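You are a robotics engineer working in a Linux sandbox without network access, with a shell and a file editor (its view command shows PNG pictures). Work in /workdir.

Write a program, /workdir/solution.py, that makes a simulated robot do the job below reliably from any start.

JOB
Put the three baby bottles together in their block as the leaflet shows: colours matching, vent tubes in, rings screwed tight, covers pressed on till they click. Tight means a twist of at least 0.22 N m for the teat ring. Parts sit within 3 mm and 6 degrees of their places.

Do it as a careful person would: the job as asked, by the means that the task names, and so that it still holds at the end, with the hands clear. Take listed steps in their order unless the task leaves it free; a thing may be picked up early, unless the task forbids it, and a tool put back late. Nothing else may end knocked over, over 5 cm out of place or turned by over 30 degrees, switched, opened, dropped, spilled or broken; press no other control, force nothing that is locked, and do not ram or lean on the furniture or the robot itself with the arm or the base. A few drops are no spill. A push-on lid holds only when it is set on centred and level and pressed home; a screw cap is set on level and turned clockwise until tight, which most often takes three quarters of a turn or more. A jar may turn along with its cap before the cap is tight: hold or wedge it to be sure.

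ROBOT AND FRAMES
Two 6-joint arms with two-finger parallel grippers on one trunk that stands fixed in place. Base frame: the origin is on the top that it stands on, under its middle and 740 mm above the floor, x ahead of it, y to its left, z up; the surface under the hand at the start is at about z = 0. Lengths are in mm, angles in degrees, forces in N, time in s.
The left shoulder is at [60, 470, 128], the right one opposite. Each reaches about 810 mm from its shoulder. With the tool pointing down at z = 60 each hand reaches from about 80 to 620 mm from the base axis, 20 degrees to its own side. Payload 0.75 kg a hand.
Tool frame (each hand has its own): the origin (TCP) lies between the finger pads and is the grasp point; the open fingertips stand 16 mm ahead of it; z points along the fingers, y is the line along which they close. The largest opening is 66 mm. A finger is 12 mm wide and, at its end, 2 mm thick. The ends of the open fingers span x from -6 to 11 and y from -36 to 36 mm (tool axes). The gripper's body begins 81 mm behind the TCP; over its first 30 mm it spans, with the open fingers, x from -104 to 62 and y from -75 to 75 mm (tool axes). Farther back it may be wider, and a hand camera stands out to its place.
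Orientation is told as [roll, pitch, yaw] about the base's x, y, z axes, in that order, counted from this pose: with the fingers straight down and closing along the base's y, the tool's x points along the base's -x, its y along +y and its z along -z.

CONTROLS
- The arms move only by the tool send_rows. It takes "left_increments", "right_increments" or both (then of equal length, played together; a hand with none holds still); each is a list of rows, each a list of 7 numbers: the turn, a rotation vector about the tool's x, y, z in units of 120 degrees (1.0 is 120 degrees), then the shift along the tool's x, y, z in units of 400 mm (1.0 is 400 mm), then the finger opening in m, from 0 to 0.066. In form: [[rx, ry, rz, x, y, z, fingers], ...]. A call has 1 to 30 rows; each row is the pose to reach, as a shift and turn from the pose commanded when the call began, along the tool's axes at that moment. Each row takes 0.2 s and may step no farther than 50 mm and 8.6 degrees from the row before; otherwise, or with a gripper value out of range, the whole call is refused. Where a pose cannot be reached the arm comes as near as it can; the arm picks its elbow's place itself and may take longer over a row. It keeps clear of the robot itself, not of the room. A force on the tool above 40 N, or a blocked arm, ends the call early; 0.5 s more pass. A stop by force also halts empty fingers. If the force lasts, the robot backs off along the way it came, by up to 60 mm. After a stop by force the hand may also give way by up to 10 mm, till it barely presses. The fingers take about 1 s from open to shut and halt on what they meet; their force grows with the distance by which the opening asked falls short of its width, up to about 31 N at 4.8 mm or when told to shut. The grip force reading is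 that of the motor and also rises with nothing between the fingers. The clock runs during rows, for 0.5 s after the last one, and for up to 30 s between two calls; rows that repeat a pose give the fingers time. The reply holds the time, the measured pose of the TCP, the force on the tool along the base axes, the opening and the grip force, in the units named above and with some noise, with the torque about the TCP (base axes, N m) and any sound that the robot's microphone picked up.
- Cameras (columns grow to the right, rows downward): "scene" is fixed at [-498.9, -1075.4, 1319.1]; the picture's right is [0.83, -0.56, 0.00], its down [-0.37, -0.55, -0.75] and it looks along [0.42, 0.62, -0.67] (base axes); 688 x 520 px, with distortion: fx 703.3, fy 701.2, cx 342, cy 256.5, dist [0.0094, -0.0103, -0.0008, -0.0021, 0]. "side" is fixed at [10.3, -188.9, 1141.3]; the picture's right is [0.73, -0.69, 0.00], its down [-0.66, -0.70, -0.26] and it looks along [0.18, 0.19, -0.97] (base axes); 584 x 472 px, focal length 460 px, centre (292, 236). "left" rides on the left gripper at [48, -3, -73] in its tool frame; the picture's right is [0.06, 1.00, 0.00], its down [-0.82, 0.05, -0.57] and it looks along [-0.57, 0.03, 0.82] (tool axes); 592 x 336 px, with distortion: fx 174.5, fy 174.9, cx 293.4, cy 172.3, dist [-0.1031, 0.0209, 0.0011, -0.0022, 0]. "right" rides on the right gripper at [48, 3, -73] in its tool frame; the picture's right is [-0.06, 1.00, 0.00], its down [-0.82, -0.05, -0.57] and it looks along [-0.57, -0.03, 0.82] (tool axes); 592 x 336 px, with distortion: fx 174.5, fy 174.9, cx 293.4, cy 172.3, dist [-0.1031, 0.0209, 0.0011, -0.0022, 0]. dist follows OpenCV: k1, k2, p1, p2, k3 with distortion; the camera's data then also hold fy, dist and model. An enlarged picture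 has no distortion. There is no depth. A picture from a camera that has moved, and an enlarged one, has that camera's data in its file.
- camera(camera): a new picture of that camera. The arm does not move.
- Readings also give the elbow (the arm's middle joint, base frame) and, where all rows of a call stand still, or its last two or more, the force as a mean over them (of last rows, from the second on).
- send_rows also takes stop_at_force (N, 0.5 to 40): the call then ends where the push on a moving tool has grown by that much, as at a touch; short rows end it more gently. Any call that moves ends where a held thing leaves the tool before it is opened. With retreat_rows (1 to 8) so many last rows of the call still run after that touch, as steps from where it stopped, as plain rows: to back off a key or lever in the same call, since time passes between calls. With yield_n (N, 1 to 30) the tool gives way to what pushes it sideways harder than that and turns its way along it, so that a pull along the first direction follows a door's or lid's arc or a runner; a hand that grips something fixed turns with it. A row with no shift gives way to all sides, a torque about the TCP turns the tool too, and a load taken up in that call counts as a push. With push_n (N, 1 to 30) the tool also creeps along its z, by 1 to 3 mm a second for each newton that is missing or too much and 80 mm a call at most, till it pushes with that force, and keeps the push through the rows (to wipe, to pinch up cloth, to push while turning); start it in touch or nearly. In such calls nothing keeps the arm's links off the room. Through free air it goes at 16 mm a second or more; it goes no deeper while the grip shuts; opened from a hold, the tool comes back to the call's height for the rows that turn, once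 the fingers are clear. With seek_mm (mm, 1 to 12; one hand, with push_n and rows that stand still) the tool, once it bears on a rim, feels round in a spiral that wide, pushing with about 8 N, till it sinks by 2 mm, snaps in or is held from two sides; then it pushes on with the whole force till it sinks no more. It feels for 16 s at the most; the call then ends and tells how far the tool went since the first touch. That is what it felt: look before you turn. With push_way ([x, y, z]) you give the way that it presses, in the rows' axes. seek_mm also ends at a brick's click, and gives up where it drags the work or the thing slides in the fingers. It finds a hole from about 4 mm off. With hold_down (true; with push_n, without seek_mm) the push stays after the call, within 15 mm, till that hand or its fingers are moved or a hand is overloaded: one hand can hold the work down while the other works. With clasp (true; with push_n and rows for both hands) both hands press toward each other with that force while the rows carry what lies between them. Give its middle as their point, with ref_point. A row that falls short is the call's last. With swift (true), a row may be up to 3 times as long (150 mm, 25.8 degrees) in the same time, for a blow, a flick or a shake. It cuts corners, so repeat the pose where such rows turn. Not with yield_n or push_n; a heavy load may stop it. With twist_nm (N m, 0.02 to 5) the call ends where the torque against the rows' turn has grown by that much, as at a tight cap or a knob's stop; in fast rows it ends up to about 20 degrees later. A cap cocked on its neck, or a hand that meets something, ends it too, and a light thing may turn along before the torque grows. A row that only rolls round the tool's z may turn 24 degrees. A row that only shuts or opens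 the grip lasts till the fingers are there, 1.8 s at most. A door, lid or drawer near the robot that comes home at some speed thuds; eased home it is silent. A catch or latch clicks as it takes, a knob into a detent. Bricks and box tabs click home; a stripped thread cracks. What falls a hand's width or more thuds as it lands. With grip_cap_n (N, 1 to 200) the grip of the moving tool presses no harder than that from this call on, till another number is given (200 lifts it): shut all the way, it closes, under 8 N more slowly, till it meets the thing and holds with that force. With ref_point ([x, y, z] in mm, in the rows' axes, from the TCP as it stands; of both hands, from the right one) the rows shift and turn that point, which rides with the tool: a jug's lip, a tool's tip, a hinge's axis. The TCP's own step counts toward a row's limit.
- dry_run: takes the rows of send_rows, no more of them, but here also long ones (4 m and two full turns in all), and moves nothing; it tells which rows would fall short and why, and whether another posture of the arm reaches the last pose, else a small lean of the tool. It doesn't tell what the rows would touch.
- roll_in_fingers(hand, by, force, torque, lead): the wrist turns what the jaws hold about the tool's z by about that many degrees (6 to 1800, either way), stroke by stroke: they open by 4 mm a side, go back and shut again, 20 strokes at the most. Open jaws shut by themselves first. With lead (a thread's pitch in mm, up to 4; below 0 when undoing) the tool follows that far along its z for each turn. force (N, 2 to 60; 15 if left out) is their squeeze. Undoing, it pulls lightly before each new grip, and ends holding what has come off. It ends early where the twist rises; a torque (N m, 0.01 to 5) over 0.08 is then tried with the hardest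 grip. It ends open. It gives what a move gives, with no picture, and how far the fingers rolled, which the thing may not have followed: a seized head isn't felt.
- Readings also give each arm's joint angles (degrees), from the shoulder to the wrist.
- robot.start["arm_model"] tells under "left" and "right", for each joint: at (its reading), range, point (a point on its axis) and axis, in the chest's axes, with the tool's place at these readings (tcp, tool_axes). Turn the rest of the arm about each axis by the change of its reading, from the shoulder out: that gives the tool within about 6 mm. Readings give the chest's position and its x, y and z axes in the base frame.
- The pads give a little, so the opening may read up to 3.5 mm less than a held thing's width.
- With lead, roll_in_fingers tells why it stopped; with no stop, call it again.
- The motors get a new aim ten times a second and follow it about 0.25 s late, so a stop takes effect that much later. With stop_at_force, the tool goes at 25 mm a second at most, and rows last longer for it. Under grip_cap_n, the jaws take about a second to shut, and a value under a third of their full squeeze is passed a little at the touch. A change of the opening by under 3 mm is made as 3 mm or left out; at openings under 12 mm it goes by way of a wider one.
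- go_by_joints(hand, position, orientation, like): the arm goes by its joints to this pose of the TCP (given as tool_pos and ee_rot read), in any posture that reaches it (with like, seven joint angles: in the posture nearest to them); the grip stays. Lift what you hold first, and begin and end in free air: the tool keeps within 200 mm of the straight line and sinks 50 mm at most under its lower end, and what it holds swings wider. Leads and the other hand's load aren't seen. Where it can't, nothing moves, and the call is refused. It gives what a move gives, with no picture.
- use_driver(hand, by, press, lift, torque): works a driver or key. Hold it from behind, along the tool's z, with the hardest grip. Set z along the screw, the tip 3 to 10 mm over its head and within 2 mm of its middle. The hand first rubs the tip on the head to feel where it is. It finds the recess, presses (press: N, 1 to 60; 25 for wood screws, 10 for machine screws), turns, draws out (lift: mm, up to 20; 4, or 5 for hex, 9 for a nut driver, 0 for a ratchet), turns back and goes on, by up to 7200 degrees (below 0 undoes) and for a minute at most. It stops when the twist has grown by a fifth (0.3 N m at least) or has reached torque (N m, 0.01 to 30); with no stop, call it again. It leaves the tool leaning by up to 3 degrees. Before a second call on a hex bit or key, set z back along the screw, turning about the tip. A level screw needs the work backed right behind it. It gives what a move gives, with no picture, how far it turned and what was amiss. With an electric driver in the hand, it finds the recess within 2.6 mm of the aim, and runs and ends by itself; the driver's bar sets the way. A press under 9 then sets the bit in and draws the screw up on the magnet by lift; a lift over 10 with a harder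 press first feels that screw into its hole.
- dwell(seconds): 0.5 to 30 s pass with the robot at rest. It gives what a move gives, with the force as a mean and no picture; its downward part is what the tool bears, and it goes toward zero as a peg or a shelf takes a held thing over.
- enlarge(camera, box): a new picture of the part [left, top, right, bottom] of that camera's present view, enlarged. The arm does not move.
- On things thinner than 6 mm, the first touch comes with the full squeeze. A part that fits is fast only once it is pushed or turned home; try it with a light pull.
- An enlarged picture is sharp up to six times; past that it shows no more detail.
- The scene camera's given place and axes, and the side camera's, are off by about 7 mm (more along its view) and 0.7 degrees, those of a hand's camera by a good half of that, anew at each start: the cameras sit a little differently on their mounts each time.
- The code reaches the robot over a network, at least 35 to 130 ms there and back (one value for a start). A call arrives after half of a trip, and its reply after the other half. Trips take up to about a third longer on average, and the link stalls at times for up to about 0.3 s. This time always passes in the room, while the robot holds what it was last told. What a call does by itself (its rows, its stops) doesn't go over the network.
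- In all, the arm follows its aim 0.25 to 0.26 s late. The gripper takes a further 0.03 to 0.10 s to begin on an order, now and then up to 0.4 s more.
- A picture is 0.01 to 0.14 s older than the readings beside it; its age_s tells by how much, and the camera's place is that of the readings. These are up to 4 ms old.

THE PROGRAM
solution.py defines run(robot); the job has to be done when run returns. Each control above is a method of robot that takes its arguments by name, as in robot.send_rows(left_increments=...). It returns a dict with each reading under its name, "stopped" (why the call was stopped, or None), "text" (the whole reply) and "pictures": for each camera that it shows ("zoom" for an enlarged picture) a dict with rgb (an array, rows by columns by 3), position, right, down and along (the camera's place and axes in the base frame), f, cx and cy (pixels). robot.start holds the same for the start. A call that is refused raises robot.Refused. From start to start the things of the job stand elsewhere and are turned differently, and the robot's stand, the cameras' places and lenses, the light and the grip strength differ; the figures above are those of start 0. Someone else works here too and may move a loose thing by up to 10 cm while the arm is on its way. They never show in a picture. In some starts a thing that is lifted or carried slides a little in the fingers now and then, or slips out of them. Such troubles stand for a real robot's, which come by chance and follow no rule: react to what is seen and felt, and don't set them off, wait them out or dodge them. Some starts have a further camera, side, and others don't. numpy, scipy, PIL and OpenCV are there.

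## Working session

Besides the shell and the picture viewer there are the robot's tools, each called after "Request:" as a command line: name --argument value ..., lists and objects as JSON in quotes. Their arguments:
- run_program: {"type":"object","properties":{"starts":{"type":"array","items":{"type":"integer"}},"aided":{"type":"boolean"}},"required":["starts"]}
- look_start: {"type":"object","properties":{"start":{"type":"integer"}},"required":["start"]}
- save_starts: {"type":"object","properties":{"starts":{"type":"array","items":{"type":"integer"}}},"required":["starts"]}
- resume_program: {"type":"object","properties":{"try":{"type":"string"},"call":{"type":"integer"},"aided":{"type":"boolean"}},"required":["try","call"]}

Start 0 reads:
clock: 0.0
left_tool_pos: [303.1, 289.6, 332.7]
left_ee_rot: [0.7, 0.8, -0.1]
left_wrist_force: [0.7, -0.4, 0.5]
left_torque: [0.05, 0.01, 0.0]
left_finger_gap: 65.9
left_grasp_force: 0.0
left_joint angles: [36.6, -6.8, 0.0, 77.4, 0.0, 110.5, 36.4]
left_elbow: [79.1, 456.2, 432.9]
right_tool_pos: [394.6, -470.7, 202.1]
right_ee_rot: [0.0, 1.1, 0.2]
right_wrist_force: [-0.1, -0.1, 1.0]
right_torque: [-0.02, 0.01, 0.04]
right_finger_gap: 65.9
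right_grasp_force: 0.1
right_joint angles: [-0.1, -3.7, 0.0, 99.4, 0.0, 85.5, -0.4]
right_elbow: [100.2, -470.0, 431.1]
chest position: [0.2, 0.1, 128.1]
chest axes: [[1.0, 0.0, 0.0], [0.0, 1.0, 0.0], [0.0, 0.0, 1.0]]
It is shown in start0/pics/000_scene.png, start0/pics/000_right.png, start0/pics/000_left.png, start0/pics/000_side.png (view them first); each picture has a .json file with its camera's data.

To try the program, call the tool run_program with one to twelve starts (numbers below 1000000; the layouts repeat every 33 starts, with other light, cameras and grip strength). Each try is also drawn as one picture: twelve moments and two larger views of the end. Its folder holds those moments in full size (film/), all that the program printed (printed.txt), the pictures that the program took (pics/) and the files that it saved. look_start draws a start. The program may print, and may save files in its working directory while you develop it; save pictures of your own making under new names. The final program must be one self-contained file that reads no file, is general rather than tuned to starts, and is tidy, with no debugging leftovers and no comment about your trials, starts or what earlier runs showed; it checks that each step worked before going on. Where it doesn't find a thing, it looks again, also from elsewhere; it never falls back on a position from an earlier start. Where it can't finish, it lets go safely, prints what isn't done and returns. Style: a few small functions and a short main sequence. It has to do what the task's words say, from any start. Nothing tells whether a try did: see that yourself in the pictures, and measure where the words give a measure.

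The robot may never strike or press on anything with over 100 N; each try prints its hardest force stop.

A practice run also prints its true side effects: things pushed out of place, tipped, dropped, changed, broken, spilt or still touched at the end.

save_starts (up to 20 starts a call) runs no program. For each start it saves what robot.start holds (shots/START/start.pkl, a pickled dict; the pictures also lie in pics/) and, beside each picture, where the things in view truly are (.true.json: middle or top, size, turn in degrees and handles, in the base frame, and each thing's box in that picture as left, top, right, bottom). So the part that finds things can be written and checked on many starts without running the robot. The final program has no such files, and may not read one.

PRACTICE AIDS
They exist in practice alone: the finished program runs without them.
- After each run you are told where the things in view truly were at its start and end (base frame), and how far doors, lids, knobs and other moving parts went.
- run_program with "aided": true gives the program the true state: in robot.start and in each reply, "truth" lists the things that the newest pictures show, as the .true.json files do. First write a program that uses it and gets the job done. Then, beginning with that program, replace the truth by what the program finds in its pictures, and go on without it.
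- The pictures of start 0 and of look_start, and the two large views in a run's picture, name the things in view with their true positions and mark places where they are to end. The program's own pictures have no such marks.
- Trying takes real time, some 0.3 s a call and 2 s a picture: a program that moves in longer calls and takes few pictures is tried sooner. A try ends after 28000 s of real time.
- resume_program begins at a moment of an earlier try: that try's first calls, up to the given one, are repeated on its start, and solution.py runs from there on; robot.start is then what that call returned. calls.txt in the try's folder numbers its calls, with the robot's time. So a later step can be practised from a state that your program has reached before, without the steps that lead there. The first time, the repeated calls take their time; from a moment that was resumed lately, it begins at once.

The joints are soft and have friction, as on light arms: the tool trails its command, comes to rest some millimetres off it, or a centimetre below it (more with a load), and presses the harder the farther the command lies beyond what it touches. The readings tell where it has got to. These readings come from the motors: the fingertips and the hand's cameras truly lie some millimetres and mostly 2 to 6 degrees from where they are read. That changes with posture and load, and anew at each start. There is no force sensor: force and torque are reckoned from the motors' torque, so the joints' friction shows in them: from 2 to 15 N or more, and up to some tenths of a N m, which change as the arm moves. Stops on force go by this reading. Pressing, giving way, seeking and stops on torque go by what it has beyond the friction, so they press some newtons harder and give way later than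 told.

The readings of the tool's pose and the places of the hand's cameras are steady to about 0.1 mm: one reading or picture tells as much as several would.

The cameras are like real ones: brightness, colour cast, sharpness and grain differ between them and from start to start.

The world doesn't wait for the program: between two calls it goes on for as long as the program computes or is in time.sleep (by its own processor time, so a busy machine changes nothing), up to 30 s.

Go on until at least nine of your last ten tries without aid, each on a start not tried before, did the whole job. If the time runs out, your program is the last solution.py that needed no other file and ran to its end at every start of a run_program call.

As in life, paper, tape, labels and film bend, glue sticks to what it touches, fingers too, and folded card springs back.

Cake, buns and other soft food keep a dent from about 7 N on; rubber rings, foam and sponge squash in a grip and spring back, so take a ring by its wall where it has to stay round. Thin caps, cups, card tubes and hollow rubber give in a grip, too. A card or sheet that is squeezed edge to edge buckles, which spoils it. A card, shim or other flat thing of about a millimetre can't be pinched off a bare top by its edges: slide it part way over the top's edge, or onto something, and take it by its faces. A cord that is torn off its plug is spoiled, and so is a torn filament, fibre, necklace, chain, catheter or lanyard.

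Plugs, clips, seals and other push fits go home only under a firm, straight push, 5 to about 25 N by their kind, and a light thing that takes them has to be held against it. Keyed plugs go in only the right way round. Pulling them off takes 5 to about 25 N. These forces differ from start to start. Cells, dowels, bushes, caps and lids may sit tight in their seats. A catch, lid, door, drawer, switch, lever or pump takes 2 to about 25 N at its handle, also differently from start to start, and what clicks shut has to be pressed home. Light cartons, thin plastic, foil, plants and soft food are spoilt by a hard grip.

```bash
cd /workdir; ls -laR . | head -50; nproc; free -g; python3 -V
```

```text
.:
total 16
drwxr-xr-x  4 agent agent 4096 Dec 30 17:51 .
drwxr-xr-x 22 root  root  4096 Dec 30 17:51 ..
drwxr-xr-x  2 agent agent 4096 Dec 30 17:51 pics
drwxr-xr-x  3 agent agent 4096 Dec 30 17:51 start0

./pics:
total 8
drwxr-xr-x 2 agent agent 4096 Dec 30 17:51 .
drwxr-xr-x 4 agent agent 4096 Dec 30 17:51 ..

./start0:
total 12
drwxr-xr-x 3 agent agent 4096 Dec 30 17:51 .
drwxr-xr-x 4 agent agent 4096 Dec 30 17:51 ..
drwxr-xr-x 2 agent agent 4096 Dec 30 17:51 pics

./start0/pics:
total 1456
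drwxr-xr-x 2 agent agent   4096 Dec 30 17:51 .
drwxr-xr-x 3 agent agent   4096 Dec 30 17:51 ..
-rw-r--r-- 1 agent agent    274 Jan  1  1970 000_left.json
-rw-r--r-- 1 agent agent 273561 Jan  1  1970 000_left.png
-rw-r--r-- 1 agent agent    275 Jan  1  1970 000_right.json
-rw-r--r-- 1 agent agent 246063 Jan  1  1970 000_right.png
-rw-r--r-- 1 agent agent    278 Jan  1  1970 000_scene.json
-rw-r--r-- 1 agent agent 523093 Jan  1  1970 000_scene.png
-rw-r--r-- 1 agent agent    193 Jan  1  1970 000_side.json
-rw-r--r-- 1 agent agent 415049 Jan  1  1970 000_side.png
2
               total        used        free      shared  buff/cache   available
Mem:               3           0           3           0           0           3
Swap:              0           0           0
Python 3.13.15
```

View /workdir/start0/pics/000_scene.png

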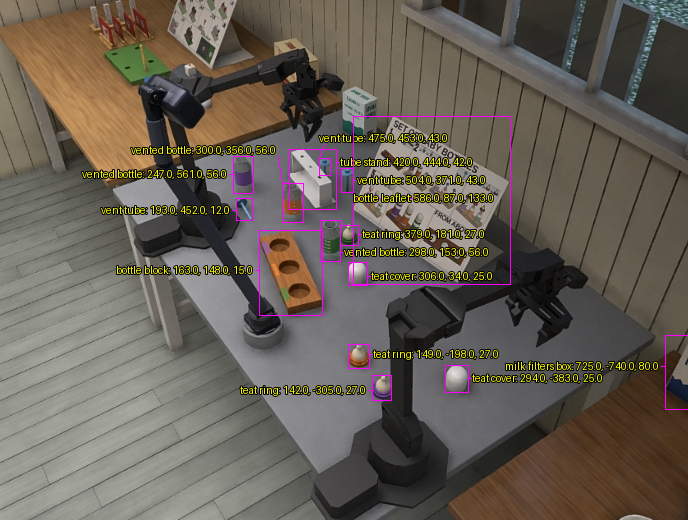

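View /workdir/start0/pics/000_side.png

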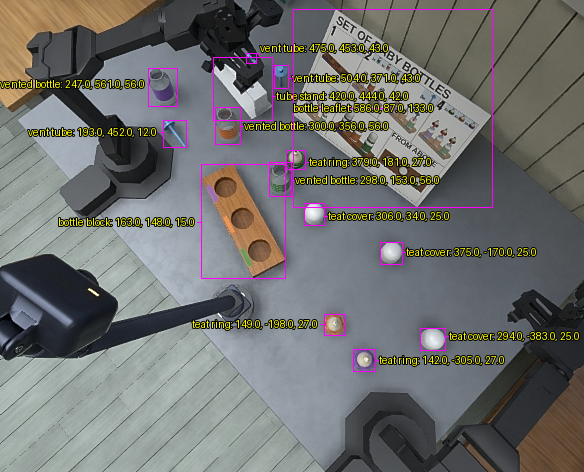

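View /workdir/start0/pics/000_left.png

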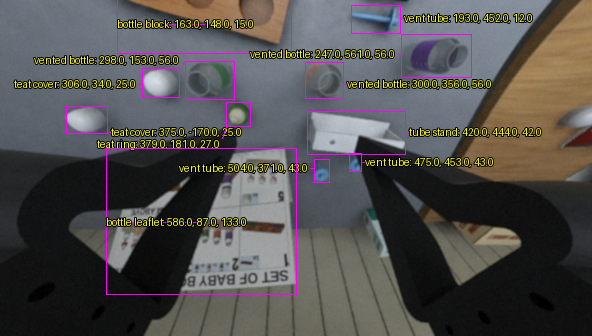

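View /workdir/start0/pics/000_right.png

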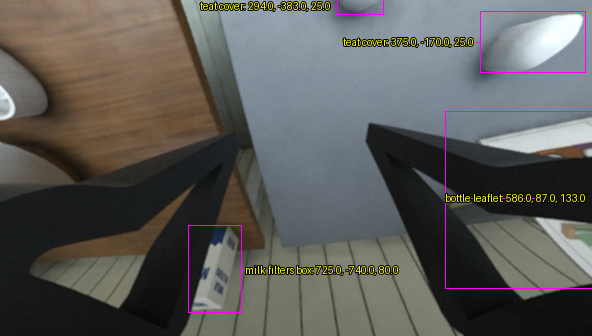

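Request:
save_starts --starts '[0,1,2,3,4,5,6,7,8,9,10,11,12,13,14,15,16,17,18,19]'

```text
shots/0: start.pkl, pics/000_scene.true.json, pics/000_right.true.json, pics/000_left.true.json, pics/000_side.true.json
shots/1: start.pkl, pics/000_scene.true.json, pics/000_right.true.json, pics/000_left.true.json, pics/000_side.true.json
shots/2: start.pkl, pics/000_scene.true.json, pics/000_right.true.json, pics/000_left.true.json, pics/000_side.true.json
shots/3: start.pkl, pics/000_scene.true.json, pics/000_right.true.json, pics/000_left.true.json, pics/000_side.true.json
shots/4: start.pkl, pics/000_scene.true.json, pics/000_right.true.json, pics/000_left.true.json, pics/000_side.true.json
shots/5: start.pkl, pics/000_scene.true.json, pics/000_right.true.json, pics/000_left.true.json, pics/000_side.true.json
shots/6: start.pkl, pics/000_scene.true.json, pics/000_right.true.json, pics/000_left.true.json, pics/000_side.true.json
shots/7: start.pkl, pics/000_scene.true.json, pics/000_right.true.json, pics/000_left.true.json, pics/000_side.true.json
shots/8: start.pkl, pics/000_scene.true.json, pics/000_right.true.json, pics/000_left.true.json, pics/000_side.true.json
shots/9: start.pkl, pics/000_scene.true.json, pics/000_right.true.json, pics/000_left.true.json, pics/000_side.true.json
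shots/10: start.pkl, pics/000_scene.true.json, pics/000_right.true.json, pics/000_left.true.json, pics/000_side.true.json
shots/11: start.pkl, pics/000_scene.true.json, pics/000_right.true.json, pics/000_left.true.json, pics/000_side.true.json
shots/12: start.pkl, pics/000_scene.true.json, pics/000_right.true.json, pics/000_left.true.json, pics/000_side.true.json
shots/13: start.pkl, pics/000_scene.true.json, pics/000_right.true.json, pics/000_left.true.json, pics/000_side.true.json
shots/14: start.pkl, pics/000_scene.true.json, pics/000_right.true.json, pics/000_left.true.json, pics/000_side.true.json
shots/15: start.pkl, pics/000_scene.true.json, pics/000_right.true.json, pics/000_left.true.json, pics/000_side.true.json
shots/16: start.pkl, pics/000_scene.true.json, pics/000_right.true.json, pics/000_left.true.json, pics/000_side.true.json
shots/17: start.pkl, pics/000_scene.true.json, pics/000_right.true.json, pics/000_left.true.json, pics/000_side.true.json
shots/18: start.pkl, pics/000_scene.true.json, pics/000_right.true.json, pics/000_left.true.json, pics/000_side.true.json
shots/19: start.pkl, pics/000_scene.true.json, pics/000_right.true.json, pics/000_left.true.json, pics/000_side.true.json
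```

```bash
cd /workdir; cat start0/pics/*.json; pip list 2>/dev/null; which gcc g++ cc
```

```text
{"position": [258.4, 286.8, 406.4], "right": [-0.0584, 0.9982, 0.0125], "down": [0.8251, 0.0412, 0.5634], "along": [0.5619, 0.0433, -0.8261], "f": 174.5, "cx": 293.4, "cy": 172.3, "fy": 174.9, "dist": [-0.1031, 0.0209, 0.0011, -0.0022, 0], "model": "radial", "age_s": 0.046}{"position": [348.7, -468.4, 275.1], "right": [0.0559, 0.9984, 0.0001], "down": [0.828, -0.0464, 0.5588], "along": [0.5579, -0.0312, -0.8293], "f": 174.5, "cx": 293.4, "cy": 172.3, "fy": 174.9, "dist": [-0.1031, 0.0209, 0.0011, -0.0022, 0], "model": "radial", "age_s": 0.042}{"position": [-498.9, -1075.4, 1319.1], "right": [0.827, -0.5622, 0.0], "down": [-0.3745, -0.5508, -0.7459], "along": [0.4194, 0.6169, -0.6661], "f": 703.3, "cx": 342.0, "cy": 256.5, "fy": 701.2, "dist": [0.0094, -0.0103, -0.0008, -0.0021, 0], "model": "radial", "age_s": 0.071}{"position": [10.3, -188.9, 1141.3], "right": [0.7261, -0.6876, 0.0], "down": [-0.664, -0.7011, -0.26], "along": [0.1788, 0.1888, -0.9656], "f": 460.0, "cx": 292.0, "cy": 236.0, "age_s": 0.046}which: no gcc in (/usr/local/sbin:/usr/local/bin:/usr/sbin:/usr/bin:/sbin:/bin)
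which: no g++ in (/usr/local/sbin:/usr/local/bin:/usr/sbin:/usr/bin:/sbin:/bin)
which: no cc in (/usr/local/sbin:/usr/local/bin:/usr/sbin:/usr/bin:/sbin:/bin)
```

Request:
save_starts --starts '[20,21,22,23,24,25,26,27,28,29,30,31,32]'

```text
shots/20: start.pkl, pics/000_scene.true.json, pics/000_right.true.json, pics/000_left.true.json, pics/000_side.true.json
shots/21: start.pkl, pics/000_scene.true.json, pics/000_right.true.json, pics/000_left.true.json, pics/000_side.true.json
shots/22: start.pkl, pics/000_scene.true.json, pics/000_right.true.json, pics/000_left.true.json, pics/000_side.true.json
shots/23: start.pkl, pics/000_scene.true.json, pics/000_right.true.json, pics/000_left.true.json, pics/000_side.true.json
shots/24: start.pkl, pics/000_scene.true.json, pics/000_right.true.json, pics/000_left.true.json, pics/000_side.true.json
shots/25: start.pkl, pics/000_scene.true.json, pics/000_right.true.json, pics/000_left.true.json, pics/000_side.true.json
shots/26: start.pkl, pics/000_scene.true.json, pics/000_right.true.json, pics/000_left.true.json, pics/000_side.true.json
shots/27: start.pkl, pics/000_scene.true.json, pics/000_right.true.json, pics/000_left.true.json, pics/000_side.true.json
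shots/28: start.pkl, pics/000_scene.true.json, pics/000_right.true.json, pics/000_left.true.json, pics/000_side.true.json
shots/29: start.pkl, pics/000_scene.true.json, pics/000_right.true.json, pics/000_left.true.json, pics/000_side.true.json
shots/30: start.pkl, pics/000_scene.true.json, pics/000_right.true.json, pics/000_left.true.json, pics/000_side.true.json
shots/31: start.pkl, pics/000_scene.true.json, pics/000_right.true.json, pics/000_left.true.json, pics/000_side.true.json
shots/32: start.pkl, pics/000_scene.true.json, pics/000_right.true.json, pics/000_left.true.json, pics/000_side.true.json
```

```bash
cd /workdir; ls -R shots/0; cat shots/0/pics/000_scene.true.json; echo; python3 -c "
import pickle,numpy as np
s=pickle.load(open('shots/0/start.pkl','rb'))
for k,v in s.items():
    if k=='pictures':
        for c,p in v.items():
            print(c,{a:(b if a!='rgb' else b.shape) for a,b in p.items()})
    else: print(k,repr(v))
import scipy,cv2,PIL
print(np.__version__,scipy.__version__,cv2.__version__,PIL.__version__)
"; python3 -c "help('modules')" 2>/dev/null | head -100
```

```text
shots/0:
pics
start.pkl

shots/0/pics:
000_left.json
000_left.png
000_left.true.json
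000_right.json
000_right.png
000_right.true.json
000_scene.json
000_scene.png
000_scene.true.json
000_side.json
000_side.png
000_side.true.json
{"time_s": 0.0, "things": [{"name": "bottle block", "centre": [163.0, 148.0, 15.0], "size": [290.0, 90.0, 30.0], "yaw": -105.0, "tilt": 0, "foot_top_z": [0.0, 30.0], "box": [259, 230, 322, 315]}, {"name": "vented bottle", "centre": [247.0, 561.0, 56.0], "size": [54.0, 54.0, 112.0], "yaw": -42.0, "tilt": 0, "foot_top_z": [0.0, 112.0], "box": [233, 156, 253, 193]}, {"name": "vent tube", "centre": [475.0, 453.0, 43.0], "size": [36.0, 36.0, 85.0], "yaw": 106.0, "tilt": 0, "foot_top_z": [0.0, 85.0], "box": [319, 158, 330, 175]}, {"name": "vented bottle", "centre": [300.0, 356.0, 56.0], "size": [54.0, 54.0, 112.0], "yaw": 87.0, "tilt": 0, "foot_top_z": [0.0, 112.0], "box": [282, 183, 303, 222]}, {"name": "vent tube", "centre": [504.0, 371.0, 43.0], "size": [36.0, 36.0, 85.0], "yaw": 109.0, "tilt": 0, "foot_top_z": [0.0, 85.0], "box": [341, 168, 353, 192]}, {"name": "vented bottle", "centre": [298.0, 153.0, 56.0], "size": [54.0, 54.0, 112.0], "yaw": 23.0, "tilt": 0, "foot_top_z": [0.0, 112.0], "box": [320, 220, 340, 261]}, {"name": "vent tube", "centre": [193.0, 452.0, 12.0], "size": [36.0, 36.0, 85.0], "yaw": 3.0, "tilt": 78, "foot_top_z": [-21.0, 45.0], "box": [236, 198, 252, 220]}, {"name": "teat ring", "centre": [142.0, -305.0, 27.0], "size": [50.0, 50.0, 53.0], "yaw": 116.0, "tilt": 0, "foot_top_z": [0.0, 53.0], "box": [372, 375, 391, 400]}, {"name": "teat cover", "centre": [306.0, 34.0, 25.0], "size": [50.0, 50.0, 49.0], "yaw": -129.0, "tilt": 0, "foot_top_z": [0.0, 49.0], "box": [348, 262, 367, 285]}, {"name": "teat ring", "centre": [149.0, -198.0, 27.0], "size": [50.0, 50.0, 53.0], "yaw": 139.0, "tilt": 0, "foot_top_z": [0.0, 53.0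], "box": [348, 344, 369, 368]}, {"name": "teat cover", "centre": [375.0, -170.0, 25.0], "size": [50.0, 50.0, 49.0], "yaw": 53.0, "tilt": 0, "foot_top_z": [0.0, 49.0]}, {"name": "teat ring", "centre": [379.0, 181.0, 27.0], "size": [50.0, 50.0, 53.0], "yaw": 176.0, "tilt": 0, "foot_top_z": [0.0, 53.0], "box": [340, 225, 358, 245]}, {"name": "teat cover", "centre": [294.0, -383.0, 25.0], "size": [50.0, 50.0, 49.0], "yaw": 172.0, "tilt": 0, "foot_top_z": [0.0, 49.0], "box": [445, 365, 468, 392]}, {"name": "tube stand", "centre": [420.0, 444.0, 42.0], "size": [200.0, 70.0, 84.0], "yaw": -96.0, "tilt": 0, "foot_top_z": [0.0, 84.0], "box": [289, 149, 336, 209]}, {"name": "bottle leaflet", "centre": [586.0, 87.0, 133.0], "size": [420.0, 193.0, 265.0], "yaw": -83.0, "tilt": 0, "foot_top_z": [0.0, 265.0], "box": [353, 116, 510, 284]}, {"name": "milk filters box", "centre": [725.0, -740.0, 80.0], "size": [160.0, 60.0, 160.0], "yaw": -83.0, "tilt": 0, "foot_top_z": [0.0, 160.0], "box": [665, 335, 696, 409]}]}
stopped None
text 'clock: 0.0\nleft_tool_pos: [303.1, 289.6, 332.7]\nleft_ee_rot: [0.7, 0.8, -0.1]\nleft_wrist_force: [0.7, -0.4, 0.5]\nleft_torque: [0.05, 0.01, 0.0]\nleft_finger_gap: 65.9\nleft_grasp_force: 0.0\nleft_joint angles: [36.6, -6.8, 0.0, 77.4, 0.0, 110.5, 36.4]\nleft_elbow: [79.1, 456.2, 432.9]\nright_tool_pos: [394.6, -470.7, 202.1]\nright_ee_rot: [0.0, 1.1, 0.2]\nright_wrist_force: [-0.1, -0.1, 1.0]\nright_torque: [-0.02, 0.01, 0.04]\nright_finger_gap: 65.9\nright_grasp_force: 0.1\nright_joint angles: [-0.1, -3.7, 0.0, 99.4, 0.0, 85.5, -0.4]\nright_elbow: [100.2, -470.0, 431.1]\nchest position: [0.2, 0.1, 128.1]\nchest axes: [[1.0, 0.0, 0.0], [0.0, 1.0, 0.0], [0.0, 0.0, 1.0]]'
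clock 0.0
left_tool_pos [303.1, 289.6, 332.7]
left_ee_rot [0.7, 0.8, -0.1]
left_wrist_force [0.7, -0.4, 0.5]
left_torque [0.05, 0.01, 0.0]
left_finger_gap 65.9
left_grasp_force 0.0
left_joint angles [36.6, -6.8, 0.0, 77.4, 0.0, 110.5, 36.4]
left_elbow [79.1, 456.2, 432.9]
right_tool_pos [394.6, -470.7, 202.1]
right_ee_rot [0.0, 1.1, 0.2]
right_wrist_force [-0.1, -0.1, 1.0]
right_torque [-0.02, 0.01, 0.04]
right_finger_gap 65.9
right_grasp_force 0.1
right_joint angles [-0.1, -3.7, 0.0, 99.4, 0.0, 85.5, -0.4]
right_elbow [100.2, -470.0, 431.1]
chest position [0.2, 0.1, 128.1]
chest axes [[1.0, 0.0, 0.0], [0.0, 1.0, 0.0], [0.0, 0.0, 1.0]]
scene {'position': array([ -498.9, -1075.4,  1319.1]), 'right': array([ 0.827 , -0.5622,  0.    ]), 'down': array([-0.3745, -0.5508, -0.7459]), 'along': array([ 0.4194,  0.6169, -0.6661]), 'f': 703.3, 'cx': 342.0, 'cy': 256.5, 'fy': 701.2, 'dist': array([ 0.0094, -0.0103, -0.0008, -0.0021,  0.    ]), 'model': 'radial', 'age_s': 0.071, 'rgb': (520, 688, 3)}
right {'position': array([ 348.7, -468.4,  275.1]), 'right': array([5.590e-02, 9.984e-01, 1.000e-04]), 'down': array([ 0.828 , -0.0464,  0.5588]), 'along': array([ 0.5579, -0.0312, -0.8293]), 'f': 174.5, 'cx': 293.4, 'cy': 172.3, 'fy': 174.9, 'dist': array([-0.1031,  0.0209,  0.0011, -0.0022,  0.    ]), 'model': 'radial', 'age_s': 0.042, 'rgb': (336, 592, 3)}
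left {'position': array([258.4, 286.8, 406.4]), 'right': array([-0.0584,  0.9982,  0.0125]), 'down': array([0.8251, 0.0412, 0.5634]), 'along': array([ 0.5619,  0.0433, -0.8261]), 'f': 174.5, 'cx': 293.4, 'cy': 172.3, 'fy': 174.9, 'dist': array([-0.1031,  0.0209,  0.0011, -0.0022,  0.    ]), 'model': 'radial', 'age_s': 0.046, 'rgb': (336, 592, 3)}
side {'position': array([  10.3, -188.9, 1141.3]), 'right': array([ 0.7261, -0.6876,  0.    ]), 'down': array([-0.664 , -0.7011, -0.26  ]), 'along': array([ 0.1788,  0.1888, -0.9656]), 'f': 460.0, 'cx': 292.0, 'cy': 236.0, 'age_s': 0.046, 'rgb': (472, 584, 3)}
arm_model {'left': {'at': [36.57, -6.78, 0.0, 77.37, -0.01, 110.51, 36.42], 'range': [[-175.0, 175.0], [-104.0, 70.0], [0.0, 0.0], [2.0, 178.0], [-175.0, 175.0], [-105.0, 126.0], [-175.0, 175.0]], 'point': [[60.0, 470.0, -48.0], [60.0, 470.0, 0.0], [60.0, 470.0, 0.0], [79.1, 455.9, 305.0], [230.6, 343.5, 371.4], [306.3, 287.3, 404.6], [304.7, 288.5, 299.9]], 'axis': [[0.0, 0.0, -1.0], [0.5958, 0.8031, 0.0], [0.0, 0.0, 0.0], [0.5958, 0.8031, 0.0], [-0.7575, 0.5619, -0.3323], [0.5957, 0.8032, 0.0002], [0.0153, -0.0116, 0.9998]], 'slides': [False, False, False, False, False, False, False], 'tcp': [303.3, 289.6, 204.9], 'tool_axes': [[-0.9999, 0.0016, 0.0145], [0.0018, 0.9999, 0.0116], [-0.0145, 0.0116, -0.9998]]}, 'right': {'at': [-0.12, -3.72, 0.0, 99.39, 0.03, 85.5, -0.37], 'range': [[-175.0, 175.0], [-104.0, 70.0], [0.0, 0.0], [2.0, 178.0], [-175.0, 175.0], [-105.0, 126.0], [-175.0, 175.0]], 'point': [[60.0, -470.0, -48.0], [60.0, -470.0, 0.0], [60.0, -470.0, 0.0], [99.9, -470.1, 303.3], [299.0, -470.5, 283.5], [398.5, -470.7, 273.6], [396.3, -470.6, 168.9]], 'axis': [[0.0, 0.0, 1.0], [0.002, 1.0, 0.0], [0.0, 0.0, 0.0], [0.002, 1.0, 0.0], [0.9951, -0.002, -0.0988], [0.0021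, 1.0, 0.0006], [-0.0203, 0.0006, -0.9998]], 'slides': [False, False, False, False, False, False, False], 'tcp': [394.5, -470.6, 73.9], 'tool_axes': [[-0.9998, -0.0035, 0.0195], [-0.0035, 1.0, 0.0007], [-0.0195, 0.0006, -0.9998]]}}
2.3.5 1.16.1 4.12.0 12.3.0

Please wait a moment while I gather a list of all available modules...

OpenGL              _stat               fcntl               readline
PIL                 _statistics         filecmp             reprlib
__future__          _string             fileinput           resource
__hello__           _strptime           fnmatch             rlcompleter
__phello__          _struct             fractions           robot_link
_abc                _suggestions        fsspec              runpy
_aix_support        _symtable           ftplib              sched
_android_support    _sysconfig          functools           scipy
_apple_support      _sysconfigdata__linux_x86_64-linux-gnu gc                  secrets
_ast                _testbuffer         genericpath         select
_asyncio            _testcapi           getopt              selectors
_bisect             _testclinic         getpass             shelve
_blake2             _testclinic_limited gettext             shlex
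_bz2                _testexternalinspection glfw                shutil
_codecs             _testimportmultiple glob                signal
_codecs_cn          _testinternalcapi   graphlib            site
_codecs_hk          _testlimitedcapi    grp                 smtplib
_codecs_iso2022     _testmultiphase     gzip                socket
_codecs_jp          _testsinglephase    hashlib             socketserver
_codecs_kr          _thread             heapq               sqlite3
_codecs_tw          _threading_local    hmac                sre_compile
_collections        _tokenize           html                sre_constants
_collections_abc    _tracemalloc        http                sre_parse
_colorize           _typing             idlelib             ssl
_compat_pickle      _uuid               imaplib             stat
_compression        _warnings           importlib           statistics
_contextvars        _weakref            importlib_resources string
_csv                _weakrefset         inspect             stringprep
_ctypes             _xxtestfuzz         io                  struct
_ctypes_test        _zoneinfo           ipaddress           subprocess
_curses             abc                 itertools           symtable
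_curses_panel       absl                json                sys
_datetime           antigravity         keyword             sysconfig
_dbm                argparse            linecache           syslog
_decimal            array               locale              tabnanny
_elementtree        ast                 logging             tarfile
_functools          asyncio             lzma                tempfile
_gdbm               atexit              mailbox             termios
_hashlib            base64              marshal             test
_heapq              bdb                 math                textwrap
_imp                binascii            mimetypes           this
_interpchannels     bisect              mmap                threading
_interpqueues       builtins            modulefinder        time
_interpreters       bz2                 mujoco              timeit
_io                 cProfile            multiprocessing     tkinter
_ios_support        calendar            netrc               token
_json               cmath               ntpath              tokenize
_locale             cmd                 nturl2path          tomllib
_lsprof             code                numbers             trace
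_lzma               codecs              numpy               traceback
_markupbase         codeop              opcode              tracemalloc
_md5                collections         operator            tty
_multibytecodec     colorsys            optparse            turtle
_multiprocessing    compileall          os                  turtledemo
_opcode             concurrent          pathlib             types
_opcode_metadata    configparser        pdb                 typing
_operator           contextlib          pickle              typing_extensions
_osx_support        contextvars         pickletools         unicodedata
_pickle             copy                pkgutil             unittest
_posixshmem         copyreg             platform            urllib
_posixsubprocess    csv                 plistlib            uuid
_py_abc             ctypes              poplib              venv
_pydatetime         curses              posix               warnings
_pydecimal          cv2                 posixpath           wave
_pyio               dataclasses         pprint              weakref
_pylong             datetime            profile             webbrowser
_pyrepl             dbm                 pstats              wsgiref
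_queue              decimal             pty                 xml
_random             difflib             pwd                 xmlrpc
_sha1               dis                 py_compile          xxlimited
_sha2               doctest             pyclbr              xxlimited_35
_sha3               email               pydoc               xxsubtype
_signal             encodings           pydoc_data          zipapp
_sitebuiltins       ensurepip           pyexpat             zipfile
_socket             enum                queue               zipimport
_sqlite3            errno               quopri              zipp
_sre                etils               random              zlib
_ssl                faulthandler        re                  zoneinfo

Enter any module name to get more help.  Or, type "modules spam" to search
for modules whose name or summary contain the string "spam".
```

```bash
cd /workdir; mkdir -p dev v; cat > dev/summ.py <<'E'
import pickle,json,glob,numpy as np
for s in range(33):
    st=pickle.load(open(f'shots/{s}/start.pkl','rb'))
    th={}
    for f in sorted(glob.glob(f'shots/{s}/pics/*.true.json')):
        for t in json.load(open(f))['things']:
            th[(t['name'],tuple(t.get('centre',t.get('top',[]))))]=t
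    print('==',s,list(st['pictures']),st['left_tool_pos'],st['right_tool_pos'],st['chest position'],st['arm_model']['left']['point'][1], st['pictures']['scene']['position'], st['pictures']['scene']['rgb'].shape, st['pictures']['scene']['f'],st['pictures']['left']['rgb'].shape,st['pictures']['left']['f'])
    names=sorted(set(k[0] for k in th))
    for n in names:
        l=[t for k,t in th.items() if k[0]==n]
        print('   ',n,l[0]['size'],' '.join('(%d,%d,%d y%d%s)'%(*t['centre'],t['yaw'],' T%d'%t['tilt'] if t['tilt'] else '') for t in l))
E
python3 dev/summ.py | head -150
```

```text
== 0 ['scene', 'right', 'left', 'side'] [303.1, 289.6, 332.7] [394.6, -470.7, 202.1] [0.2, 0.1, 128.1] [60.0, 470.0, 0.0] [ -498.9 -1075.4  1319.1] (520, 688, 3) 703.3 (336, 592, 3) 174.5
    bottle block [290.0, 90.0, 30.0] (163,148,15 y-105)
    bottle leaflet [420.0, 193.0, 265.0] (586,87,133 y-83)
    milk filters box [160.0, 60.0, 160.0] (725,-740,80 y-83)
    teat cover [50.0, 50.0, 49.0] (306,34,25 y-129) (375,-170,25 y53) (294,-383,25 y172)
    teat ring [50.0, 50.0, 53.0] (142,-305,27 y116) (149,-198,27 y139) (379,181,27 y176)
    tube stand [200.0, 70.0, 84.0] (420,444,42 y-96)
    vent tube [36.0, 36.0, 85.0] (475,453,43 y106) (504,371,43 y109) (193,452,12 y3 T78)
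    vented bottle [54.0, 54.0, 112.0] (247,561,56 y-42) (300,356,56 y87) (298,153,56 y23)
== 1 ['scene', 'right', 'left', 'side'] [395.9, 470.2, 263.8] [314.1, -420.3, 270.2] [-0.2, 0.0, 128.1] [60.0, 470.0, 0.0] [ -485.9 -1061.6  1404.3] (520, 688, 3) 703.3 (336, 592, 3) 174.5
    bottle block [290.0, 90.0, 30.0] (291,-128,15 y-176)
    spare teats box [110.0, 60.0, 150.0] (725,470,75 y-83)
    teat cover [50.0, 50.0, 49.0] (419,-285,25 y64) (542,-422,25 y127) (341,-564,25 y75)
    teat ring [50.0, 50.0, 53.0] (325,-279,27 y94) (237,-379,27 y-69) (196,71,27 y-144)
    tube stand [200.0, 70.0, 84.0] (409,264,42 y-89)
    vent tube [36.0, 36.0, 85.0] (397,103,43 y-24) (423,338,16 y126 T75) (297,52,43 y124)
    vented bottle [54.0, 54.0, 112.0] (500,386,56 y-179) (249,312,56 y-62) (168,216,56 y-77)
== 2 ['scene', 'right', 'left', 'side'] [347.0, 61.5, 215.6] [334.6, -250.9, 218.8] [0.1, -0.1, 128.0] [60.0, 470.0, 0.0] [-442.7  664.3 1159.6] (520, 688, 3) 703.3 (336, 592, 3) 174.5
    bottle block [290.0, 90.0, 30.0] (181,-27,15 y-76)
    bottle leaflet [420.0, 193.0, 265.0] (539,-146,133 y-83)
    teat cover [50.0, 50.0, 49.0] (152,-353,25 y148) (436,-454,25 y99) (228,-437,25 y-130)
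    teat ring [50.0, 50.0, 53.0] (318,-219,27 y-161) (295,-301,27 y178) (108,-250,27 y-106)
    tube stand [200.0, 70.0, 84.0] (355,280,42 y-90)
    vent tube [36.0, 36.0, 85.0] (146,389,53 y-101 T3) (376,80,43 y152) (323,427,43 y68)
    vented bottle [54.0, 54.0, 112.0] (129,274,56 y-119) (332,-97,56 y174) (245,348,56 y-83)
== 3 ['scene', 'right', 'left', 'side'] [349.8, 42.2, 216.8] [338.7, -244.4, 219.8] [0.0, -0.0, 127.9] [60.0, 470.0, 0.0] [-592.9 1364.6 1039.8] (520, 688, 3) 703.3 (336, 592, 3) 174.5
    bottle block [290.0, 90.0, 30.0] (202,-163,15 y-97)
    bottle leaflet [420.0, 193.0, 265.0] (606,80,133 y-93)
    teat cover [50.0, 50.0, 49.0] (359,-362,25 y88) (400,-64,25 y92) (381,-166,25 y77)
    teat ring [50.0, 50.0, 53.0] (274,-363,27 y-15) (395,-264,27 y-13) (419,25,27 y-26)
    tube stand [200.0, 70.0, 84.0] (405,330,42 y-90)
    vent tube [36.0, 36.0, 85.0] (352,201,43 y-22) (300,33,43 y14) (221,100,12 y179 T78)
    vented bottle [54.0, 54.0, 112.0] (321,510,56 y-74) (70,290,56 y-122) (209,267,56 y76)
== 4 ['scene', 'right', 'left', 'side'] [395.4, 470.7, 262.6] [371.7, -407.1, 269.8] [-0.0, 0.0, 128.1] [60.0, 470.0, 0.0] [-156.1  463.9  951.3] (520, 688, 3) 619.9 (336, 592, 3) 174.5
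    bottle block [290.0, 90.0, 30.0] (208,-102,15 y-57)
    bottle leaflet [420.0, 193.0, 265.0] (590,-74,133 y-90)
    spare teats box [110.0, 60.0, 150.0] (725,420,75 y-83)
    teat cover [50.0, 50.0, 49.0] (367,-330,25 y167) (373,-111,25 y-163) (352,-513,25 y-89)
    teat ring [50.0, 50.0, 53.0] (253,-329,27 y177) (289,-431,27 y-161) (442,-408,27 y157)
    tube stand [200.0, 70.0, 84.0] (405,230,42 y-90)
    vent tube [36.0, 36.0, 85.0] (388,393,43 y-8) (370,-23,43 y84) (197,240,12 y75 T78)
    vented bottle [54.0, 54.0, 112.0] (240,350,56 y28) (258,128,56 y-170) (436,55,56 y166)
== 5 ['scene', 'right', 'left', 'side'] [357.0, 217.3, 217.7] [345.7, -60.8, 216.1] [-0.0, 0.1, 128.2] [60.0, 470.0, 0.0] [-180. -472.  748.] (520, 688, 3) 632.2 (336, 592, 3) 174.5
    bottle block [290.0, 90.0, 30.0] (274,90,15 y-89)
    bottle leaflet [420.0, 193.0, 265.0] (600,68,133 y-82)
    teat cover [50.0, 50.0, 49.0] (398,17,25 y170) (383,-261,25 y-74) (390,-77,25 y-133)
    teat ring [50.0, 50.0, 53.0] (79,-150,27 y-146) (240,-197,27 y-80) (124,168,27 y135)
    tube stand [200.0, 70.0, 84.0] (405,430,42 y-90)
    vent tube [36.0, 36.0, 85.0] (503,416,43 y-47) (396,192,43 y27) (155,136,12 y-2 T78)
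    vented bottle [54.0, 54.0, 112.0] (208,534,56 y67) (213,317,56 y-76) (299,438,56 y-120)
== 6 ['scene', 'right', 'left', 'side'] [345.3, 69.5, 239.8] [301.5, -290.1, 308.7] [0.1, 0.0, 127.9] [60.0, 470.0, 0.0] [-384.9  586.2  775.7] (520, 688, 3) 632.2 (336, 592, 3) 174.5
    bottle block [290.0, 90.0, 30.0] (119,-30,15 y90)
    bottle leaflet [420.0, 193.0, 265.0] (488,25,133 y-86)
    teat cover [50.0, 50.0, 49.0] (187,-283,25 y166) (327,-465,25 y99) (202,-530,25 y111)
    teat ring [50.0, 50.0, 53.0] (261,-148,27 y-179) (317,-292,27 y-95) (291,-578,27 y114)
    tube stand [200.0, 70.0, 84.0] (305,230,42 y-90)
    vent tube [36.0, 36.0, 85.0] (202,208,43 y-68) (317,62,43 y153) (306,381,12 y117 T78)
    vented bottle [54.0, 54.0, 112.0] (184,315,56 y-118) (52,169,56 y11) (-31,297,56 y-95)
== 7 ['scene', 'right', 'left', 'side'] [394.6, 468.5, 201.9] [329.0, -426.4, 327.4] [-0.0, -0.1, 128.0] [60.0, 470.0, 0.0] [-559.7 1200.8 1139.1] (520, 688, 3) 703.3 (336, 592, 3) 174.5
    bottle block [290.0, 90.0, 30.0] (218,-133,15 y-42)
    bottle leaflet [420.0, 193.0, 265.0] (532,-124,133 y-83)
    spare teats box [110.0, 60.0, 150.0] (725,420,75 y-83)
    teat cover [50.0, 50.0, 49.0] (359,-325,25 y-143) (250,-367,25 y-51) (403,-567,25 y180)
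    teat ring [50.0, 50.0, 53.0] (468,-436,27 y88) (278,-553,27 y161) (130,-328,27 y169)
    tube stand [200.0, 70.0, 84.0] (405,230,42 y-90)
    vent tube [36.0, 36.0, 85.0] (498,315,43 y159) (177,131,43 y-170) (286,244,12 y14 T78)
    vented bottle [54.0, 54.0, 112.0] (184,387,56 y153) (297,76,56 y41) (162,298,56 y-19)
== 8 ['scene', 'right', 'left', 'side'] [343.1, 239.6, 242.8] [346.7, -60.6, 216.8] [-0.1, -0.1, 127.8] [60.0, 470.0, 0.0] [-250.4 -899.  1037.6] (520, 688, 3) 703.3 (336, 592, 3) 174.5
    bottle block [290.0, 90.0, 30.0] (232,99,15 y0)
    bottle leaflet [420.0, 193.0, 265.0] (552,10,133 y-84)
    teat cover [50.0, 50.0, 49.0] (349,-256,25 y-123) (151,-300,25 y-72) (232,-102,25 y163)
    teat ring [50.0, 50.0, 53.0] (365,-436,27 y96) (353,-71,27 y-73) (182,-186,27 y47)
    tube stand [200.0, 70.0, 84.0] (355,330,42 y-90)
    vent tube [36.0, 36.0, 85.0] (433,270,43 y-65) (162,228,43 y-57) (437,415,12 y-83 T78)
    vented bottle [54.0, 54.0, 112.0] (85,328,56 y-33) (153,-33,56 y-5) (265,248,56 y69)
== 9 ['scene', 'right', 'left', 'side'] [348.4, 49.0, 216.3] [324.0, -265.5, 294.5] [0.1, -0.0, 128.0] [60.0, 470.0, 0.0] [-717.7  977.9 1168. ] (520, 688, 3) 703.3 (336, 592, 3) 174.5
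    bottle block [290.0, 90.0, 30.0] (177,-50,15 y99)
    bottle leaflet [420.0, 193.0, 265.0] (591,-38,133 y-83)
    teat cover [50.0, 50.0, 49.0] (216,-452,25 y36) (322,-183,25 y160) (296,-387,25 y175)
    teat ring [50.0, 50.0, 53.0] (457,-309,27 y-134) (285,-284,27 y-2) (208,-329,27 y157)
    tube stand [200.0, 70.0, 84.0] (405,230,42 y-90)
    vent tube [36.0, 36.0, 85.0] (448,296,43 y-113) (199,314,43 y137) (416,106,42 y-24 T11)
    vented bottle [54.0, 54.0, 112.0] (366,11,56 y171) (316,93,56 y115) (256,411,56 y-150)
== 10 ['scene', 'right', 'left', 'side'] [341.7, 85.3, 216.3] [350.2, -227.9, 245.5] [-0.0, -0.1, 127.9] [60.0, 470.0, 0.0] [-523.8 1007.  1431.7] (520, 688, 3) 703.3 (336, 592, 3) 174.5
    bottle block [290.0, 90.0, 30.0] (309,14,15 y-93)
    bottle leaflet [420.0, 193.0, 265.0] (582,-44,133 y-95)
    teat cover [50.0, 50.0, 49.0] (386,-211,25 y-157) (456,-352,25 y179) (305,-345,25 y-159)
    teat ring [50.0, 50.0, 53.0] (327,-436,27 y50) (109,-262,27 y160) (420,-25,27 y79)
    tube stand [200.0, 70.0, 84.0] (405,330,42 y-90)
    vent tube [36.0, 36.0, 85.0] (187,141,43 y61) (245,233,43 y78) (425,181,12 y158 T78)
    vented bottle [54.0, 54.0, 112.0] (346,481,56 y-12) (191,65,56 y-21) (90,264,56 y116)
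== 11 ['scene', 'right', 'left', 'side'] [306.5, 177.1, 241.5] [273.8, -90.1, 268.9] [0.1, 0.1, 128.1] [60.0, 470.0, 0.0] [ -151.8 -1095.7  1472.6] (520, 688, 3) 703.3 (336, 592, 3) 174.5
    bottle block [290.0, 90.0, 30.0] (229,33,15 y30)
    bottle leaflet [420.0, 193.0, 265.0] (594,-9,133 y-81)
    teat cover [50.0, 50.0, 49.0] (364,-175,25 y146) (148,-240,25 y152) (560,-359,25 y26)
    teat ring [50.0, 50.0, 53.0] (261,-495,27 y-133) (263,-175,27 y164) (335,-365,27 y2)
    tube stand [200.0, 70.0, 84.0] (405,330,42 y-90)
    vent tube [36.0, 36.0, 85.0] (275,351,43 y130) (467,406,43 y-163) (252,435,12 y5 T78)
    vented bottle [54.0, 54.0, 112.0] (490,306,56 y-81) (268,192,56 y8) (327,525,56 y84)
== 12 ['scene', 'right', 'left', 'side'] [369.2, 195.3, 218.5] [332.9, -113.7, 258.8] [-0.2, -0.0, 127.9] [60.0, 470.0, 0.0] [-329.1  622.4  739.5] (520, 688, 3) 486.0 (336, 592, 3) 174.5
    bottle block [290.0, 90.0, 30.0] (182,38,15 y99)
    bottle leaflet [420.0, 193.0, 265.0] (610,-54,133 y-80)
    teat cover [50.0, 50.0, 49.0] (399,-231,25 y-68) (390,-121,25 y128) (182,-174,25 y-73)
    teat ring [50.0, 50.0, 53.0] (191,-315,27 y-118) (218,-504,27 y116) (334,-22,27 y-35)
    tube stand [200.0, 70.0, 84.0] (391,334,42 y-87)
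    vent tube [36.0, 36.0, 85.0] (353,68,43 y-31) (485,273,43 y-117) (444,461,43 y-74)
    vented bottle [54.0, 54.0, 112.0] (327,172,56 y116) (295,288,56 y174) (151,303,56 y-99)
== 13 ['scene', 'right', 'left', 'side'] [332.5, 253.4, 219.3] [285.9, -27.4, 245.2] [0.2, -0.2, 127.9] [60.0, 470.0, 0.0] [-768.9 -882.2 1081. ] (520, 688, 3) 703.3 (336, 592, 3) 174.5
    bottle block [290.0, 90.0, 30.0] (235,163,15 y-74)
    bottle leaflet [420.0, 193.0, 265.0] (556,69,133 y-99)
    teat cover [50.0, 50.0, 49.0] (370,244,25 y157) (299,-326,25 y-178) (335,-61,25 y168)
    teat ring [50.0, 50.0, 53.0] (98,-316,27 y-94) (400,-276,27 y23) (221,-199,27 y35)
    tube stand [200.0, 70.0, 84.0] (405,430,42 y-90)
    vent tube [36.0, 36.0, 85.0] (404,583,43 y-13) (338,604,43 y-27) (323,393,12 y30 T78)
    vented bottle [54.0, 54.0, 112.0] (563,362,56 y108) (370,99,56 y80) (201,407,56 y86)
== 14 ['scene', 'right', 'left', 'side'] [359.5, 213.0, 218.9] [394.8, -468.7, 212.0] [-0.1, 0.0, 128.1] [60.0, 470.0, 0.0] [-102.  -478.4 1009.7] (520, 688, 3) 647.7 (336, 592, 3) 174.5
    bottle block [290.0, 90.0, 30.0] (199,137,15 y-14)
    bottle leaflet [420.0, 193.0, 265.0] (561,55,133 y-89)
    milk filters box [160.0, 60.0, 160.0] (725,-740,80 y-83)
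    teat cover [50.0, 50.0, 49.0] (223,-161,25 y11) (446,-387,25 y163) (437,-300,25 y-115)
    teat ring [50.0, 50.0, 53.0] (262,-316,27 y-7) (267,-66,27 y-24) (397,-101,27 y-147)
    tube stand [200.0, 70.0, 84.0] (422,424,42 y-92)
    vent tube [36.0, 36.0, 85.0] (190,504,43 y-15) (367,358,43 y-66) (393,129,12 y27 T78)
    vented bottle [54.0, 54.0, 112.0] (258,354,56 y-62) (124,278,56 y-88) (298,521,56 y140)
== 15 ['scene', 'right', 'left', 'side'] [293.6, 434.2, 286.6] [394.5, -468.8, 202.1] [-0.0, 0.1, 128.2] [60.0, 470.0, 0.0] [ -54.7 -519.3  986.4] (520, 688, 3) 499.6 (336, 592, 3) 174.5
    bottle block [290.0, 90.0, 30.0] (233,91,15 y91)
    milk filters box [160.0, 60.0, 160.0] (725,-740,80 y-83)
    teat cover [50.0, 50.0, 49.0] (385,-14,25 y115) (376,-331,25 y179) (111,-300,25 y21)
    teat ring [50.0, 50.0, 53.0] (133,-144,27 y122) (357,-162,27 y111) (329,-252,27 y18)
    tube stand [200.0, 70.0, 84.0] (405,430,42 y-90)
    vent tube [36.0, 36.0, 85.0] (305,489,43 y22) (340,601,43 y-133) (247,416,12 y-165 T78)
    vented bottle [54.0, 54.0, 112.0] (192,324,56 y158) (191,600,56 y-140) (406,78,56 y59)
== 16 ['scene', 'right', 'left', 'side'] [346.3, 63.6, 217.1] [335.3, -249.9, 257.6] [0.1, 0.2, 128.0] [60.0, 470.0, 0.0] [ 20.4 615.  927.6] (520, 688, 3) 559.5 (336, 592, 3) 174.5
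    bottle block [290.0, 90.0, 30.0] (234,10,15 y-80)
    bottle leaflet [420.0, 193.0, 265.0] (602,78,133 y-90)
    teat cover [50.0, 50.0, 49.0] (162,-208,25 y-98) (269,-208,25 y-160) (272,-393,25 y28)
    teat ring [50.0, 50.0, 53.0] (155,-368,27 y-173) (400,-399,27 y92) (375,-256,27 y172)
    tube stand [200.0, 70.0, 84.0] (404,308,42 y-81)
    vent tube [36.0, 36.0, 85.0] (408,387,14 y162 T83) (184,395,43 y-54) (467,348,43 y-41)
    vented bottle [54.0, 54.0, 112.0] (306,472,56 y156) (399,26,56 y-49) (291,321,56 y7)
== 17 ['scene', 'right', 'left', 'side'] [274.9, 90.8, 276.9] [314.1, -160.2, 217.8] [0.1, -0.1, 127.9] [60.0, 470.0, 0.0] [ -895.  -1557.4  1293.7] (520, 688, 3) 703.3 (336, 592, 3) 174.5
    bottle block [290.0, 90.0, 30.0] (270,20,15 y-90)
    bottle leaflet [420.0, 193.0, 265.0] (566,78,133 y-88)
    teat cover [50.0, 50.0, 49.0] (393,-47,25 y71) (547,-272,25 y-58) (87,-280,25 y178)
    teat ring [50.0, 50.0, 53.0] (321,-196,27 y44) (343,-341,27 y146) (109,3,27 y-68)
    tube stand [200.0, 70.0, 84.0] (334,324,42 y-88)
    vent tube [36.0, 36.0, 85.0] (385,493,43 y165) (272,414,43 y-27) (248,298,43 y-54)
    vented bottle [54.0, 54.0, 112.0] (120,156,56 y49) (60,254,56 y111) (382,93,56 y98)
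== 18 ['scene', 'right', 'left', 'side'] [320.9, 147.0, 217.0] [333.1, -113.5, 217.0] [0.1, 0.0, 127.9] [60.0, 470.0, 0.0] [634.5 961.  725.2] (520, 688, 3) 703.3 (336, 592, 3) 174.5
    bottle block [290.0, 90.0, 30.0] (270,120,15 y-90)
```

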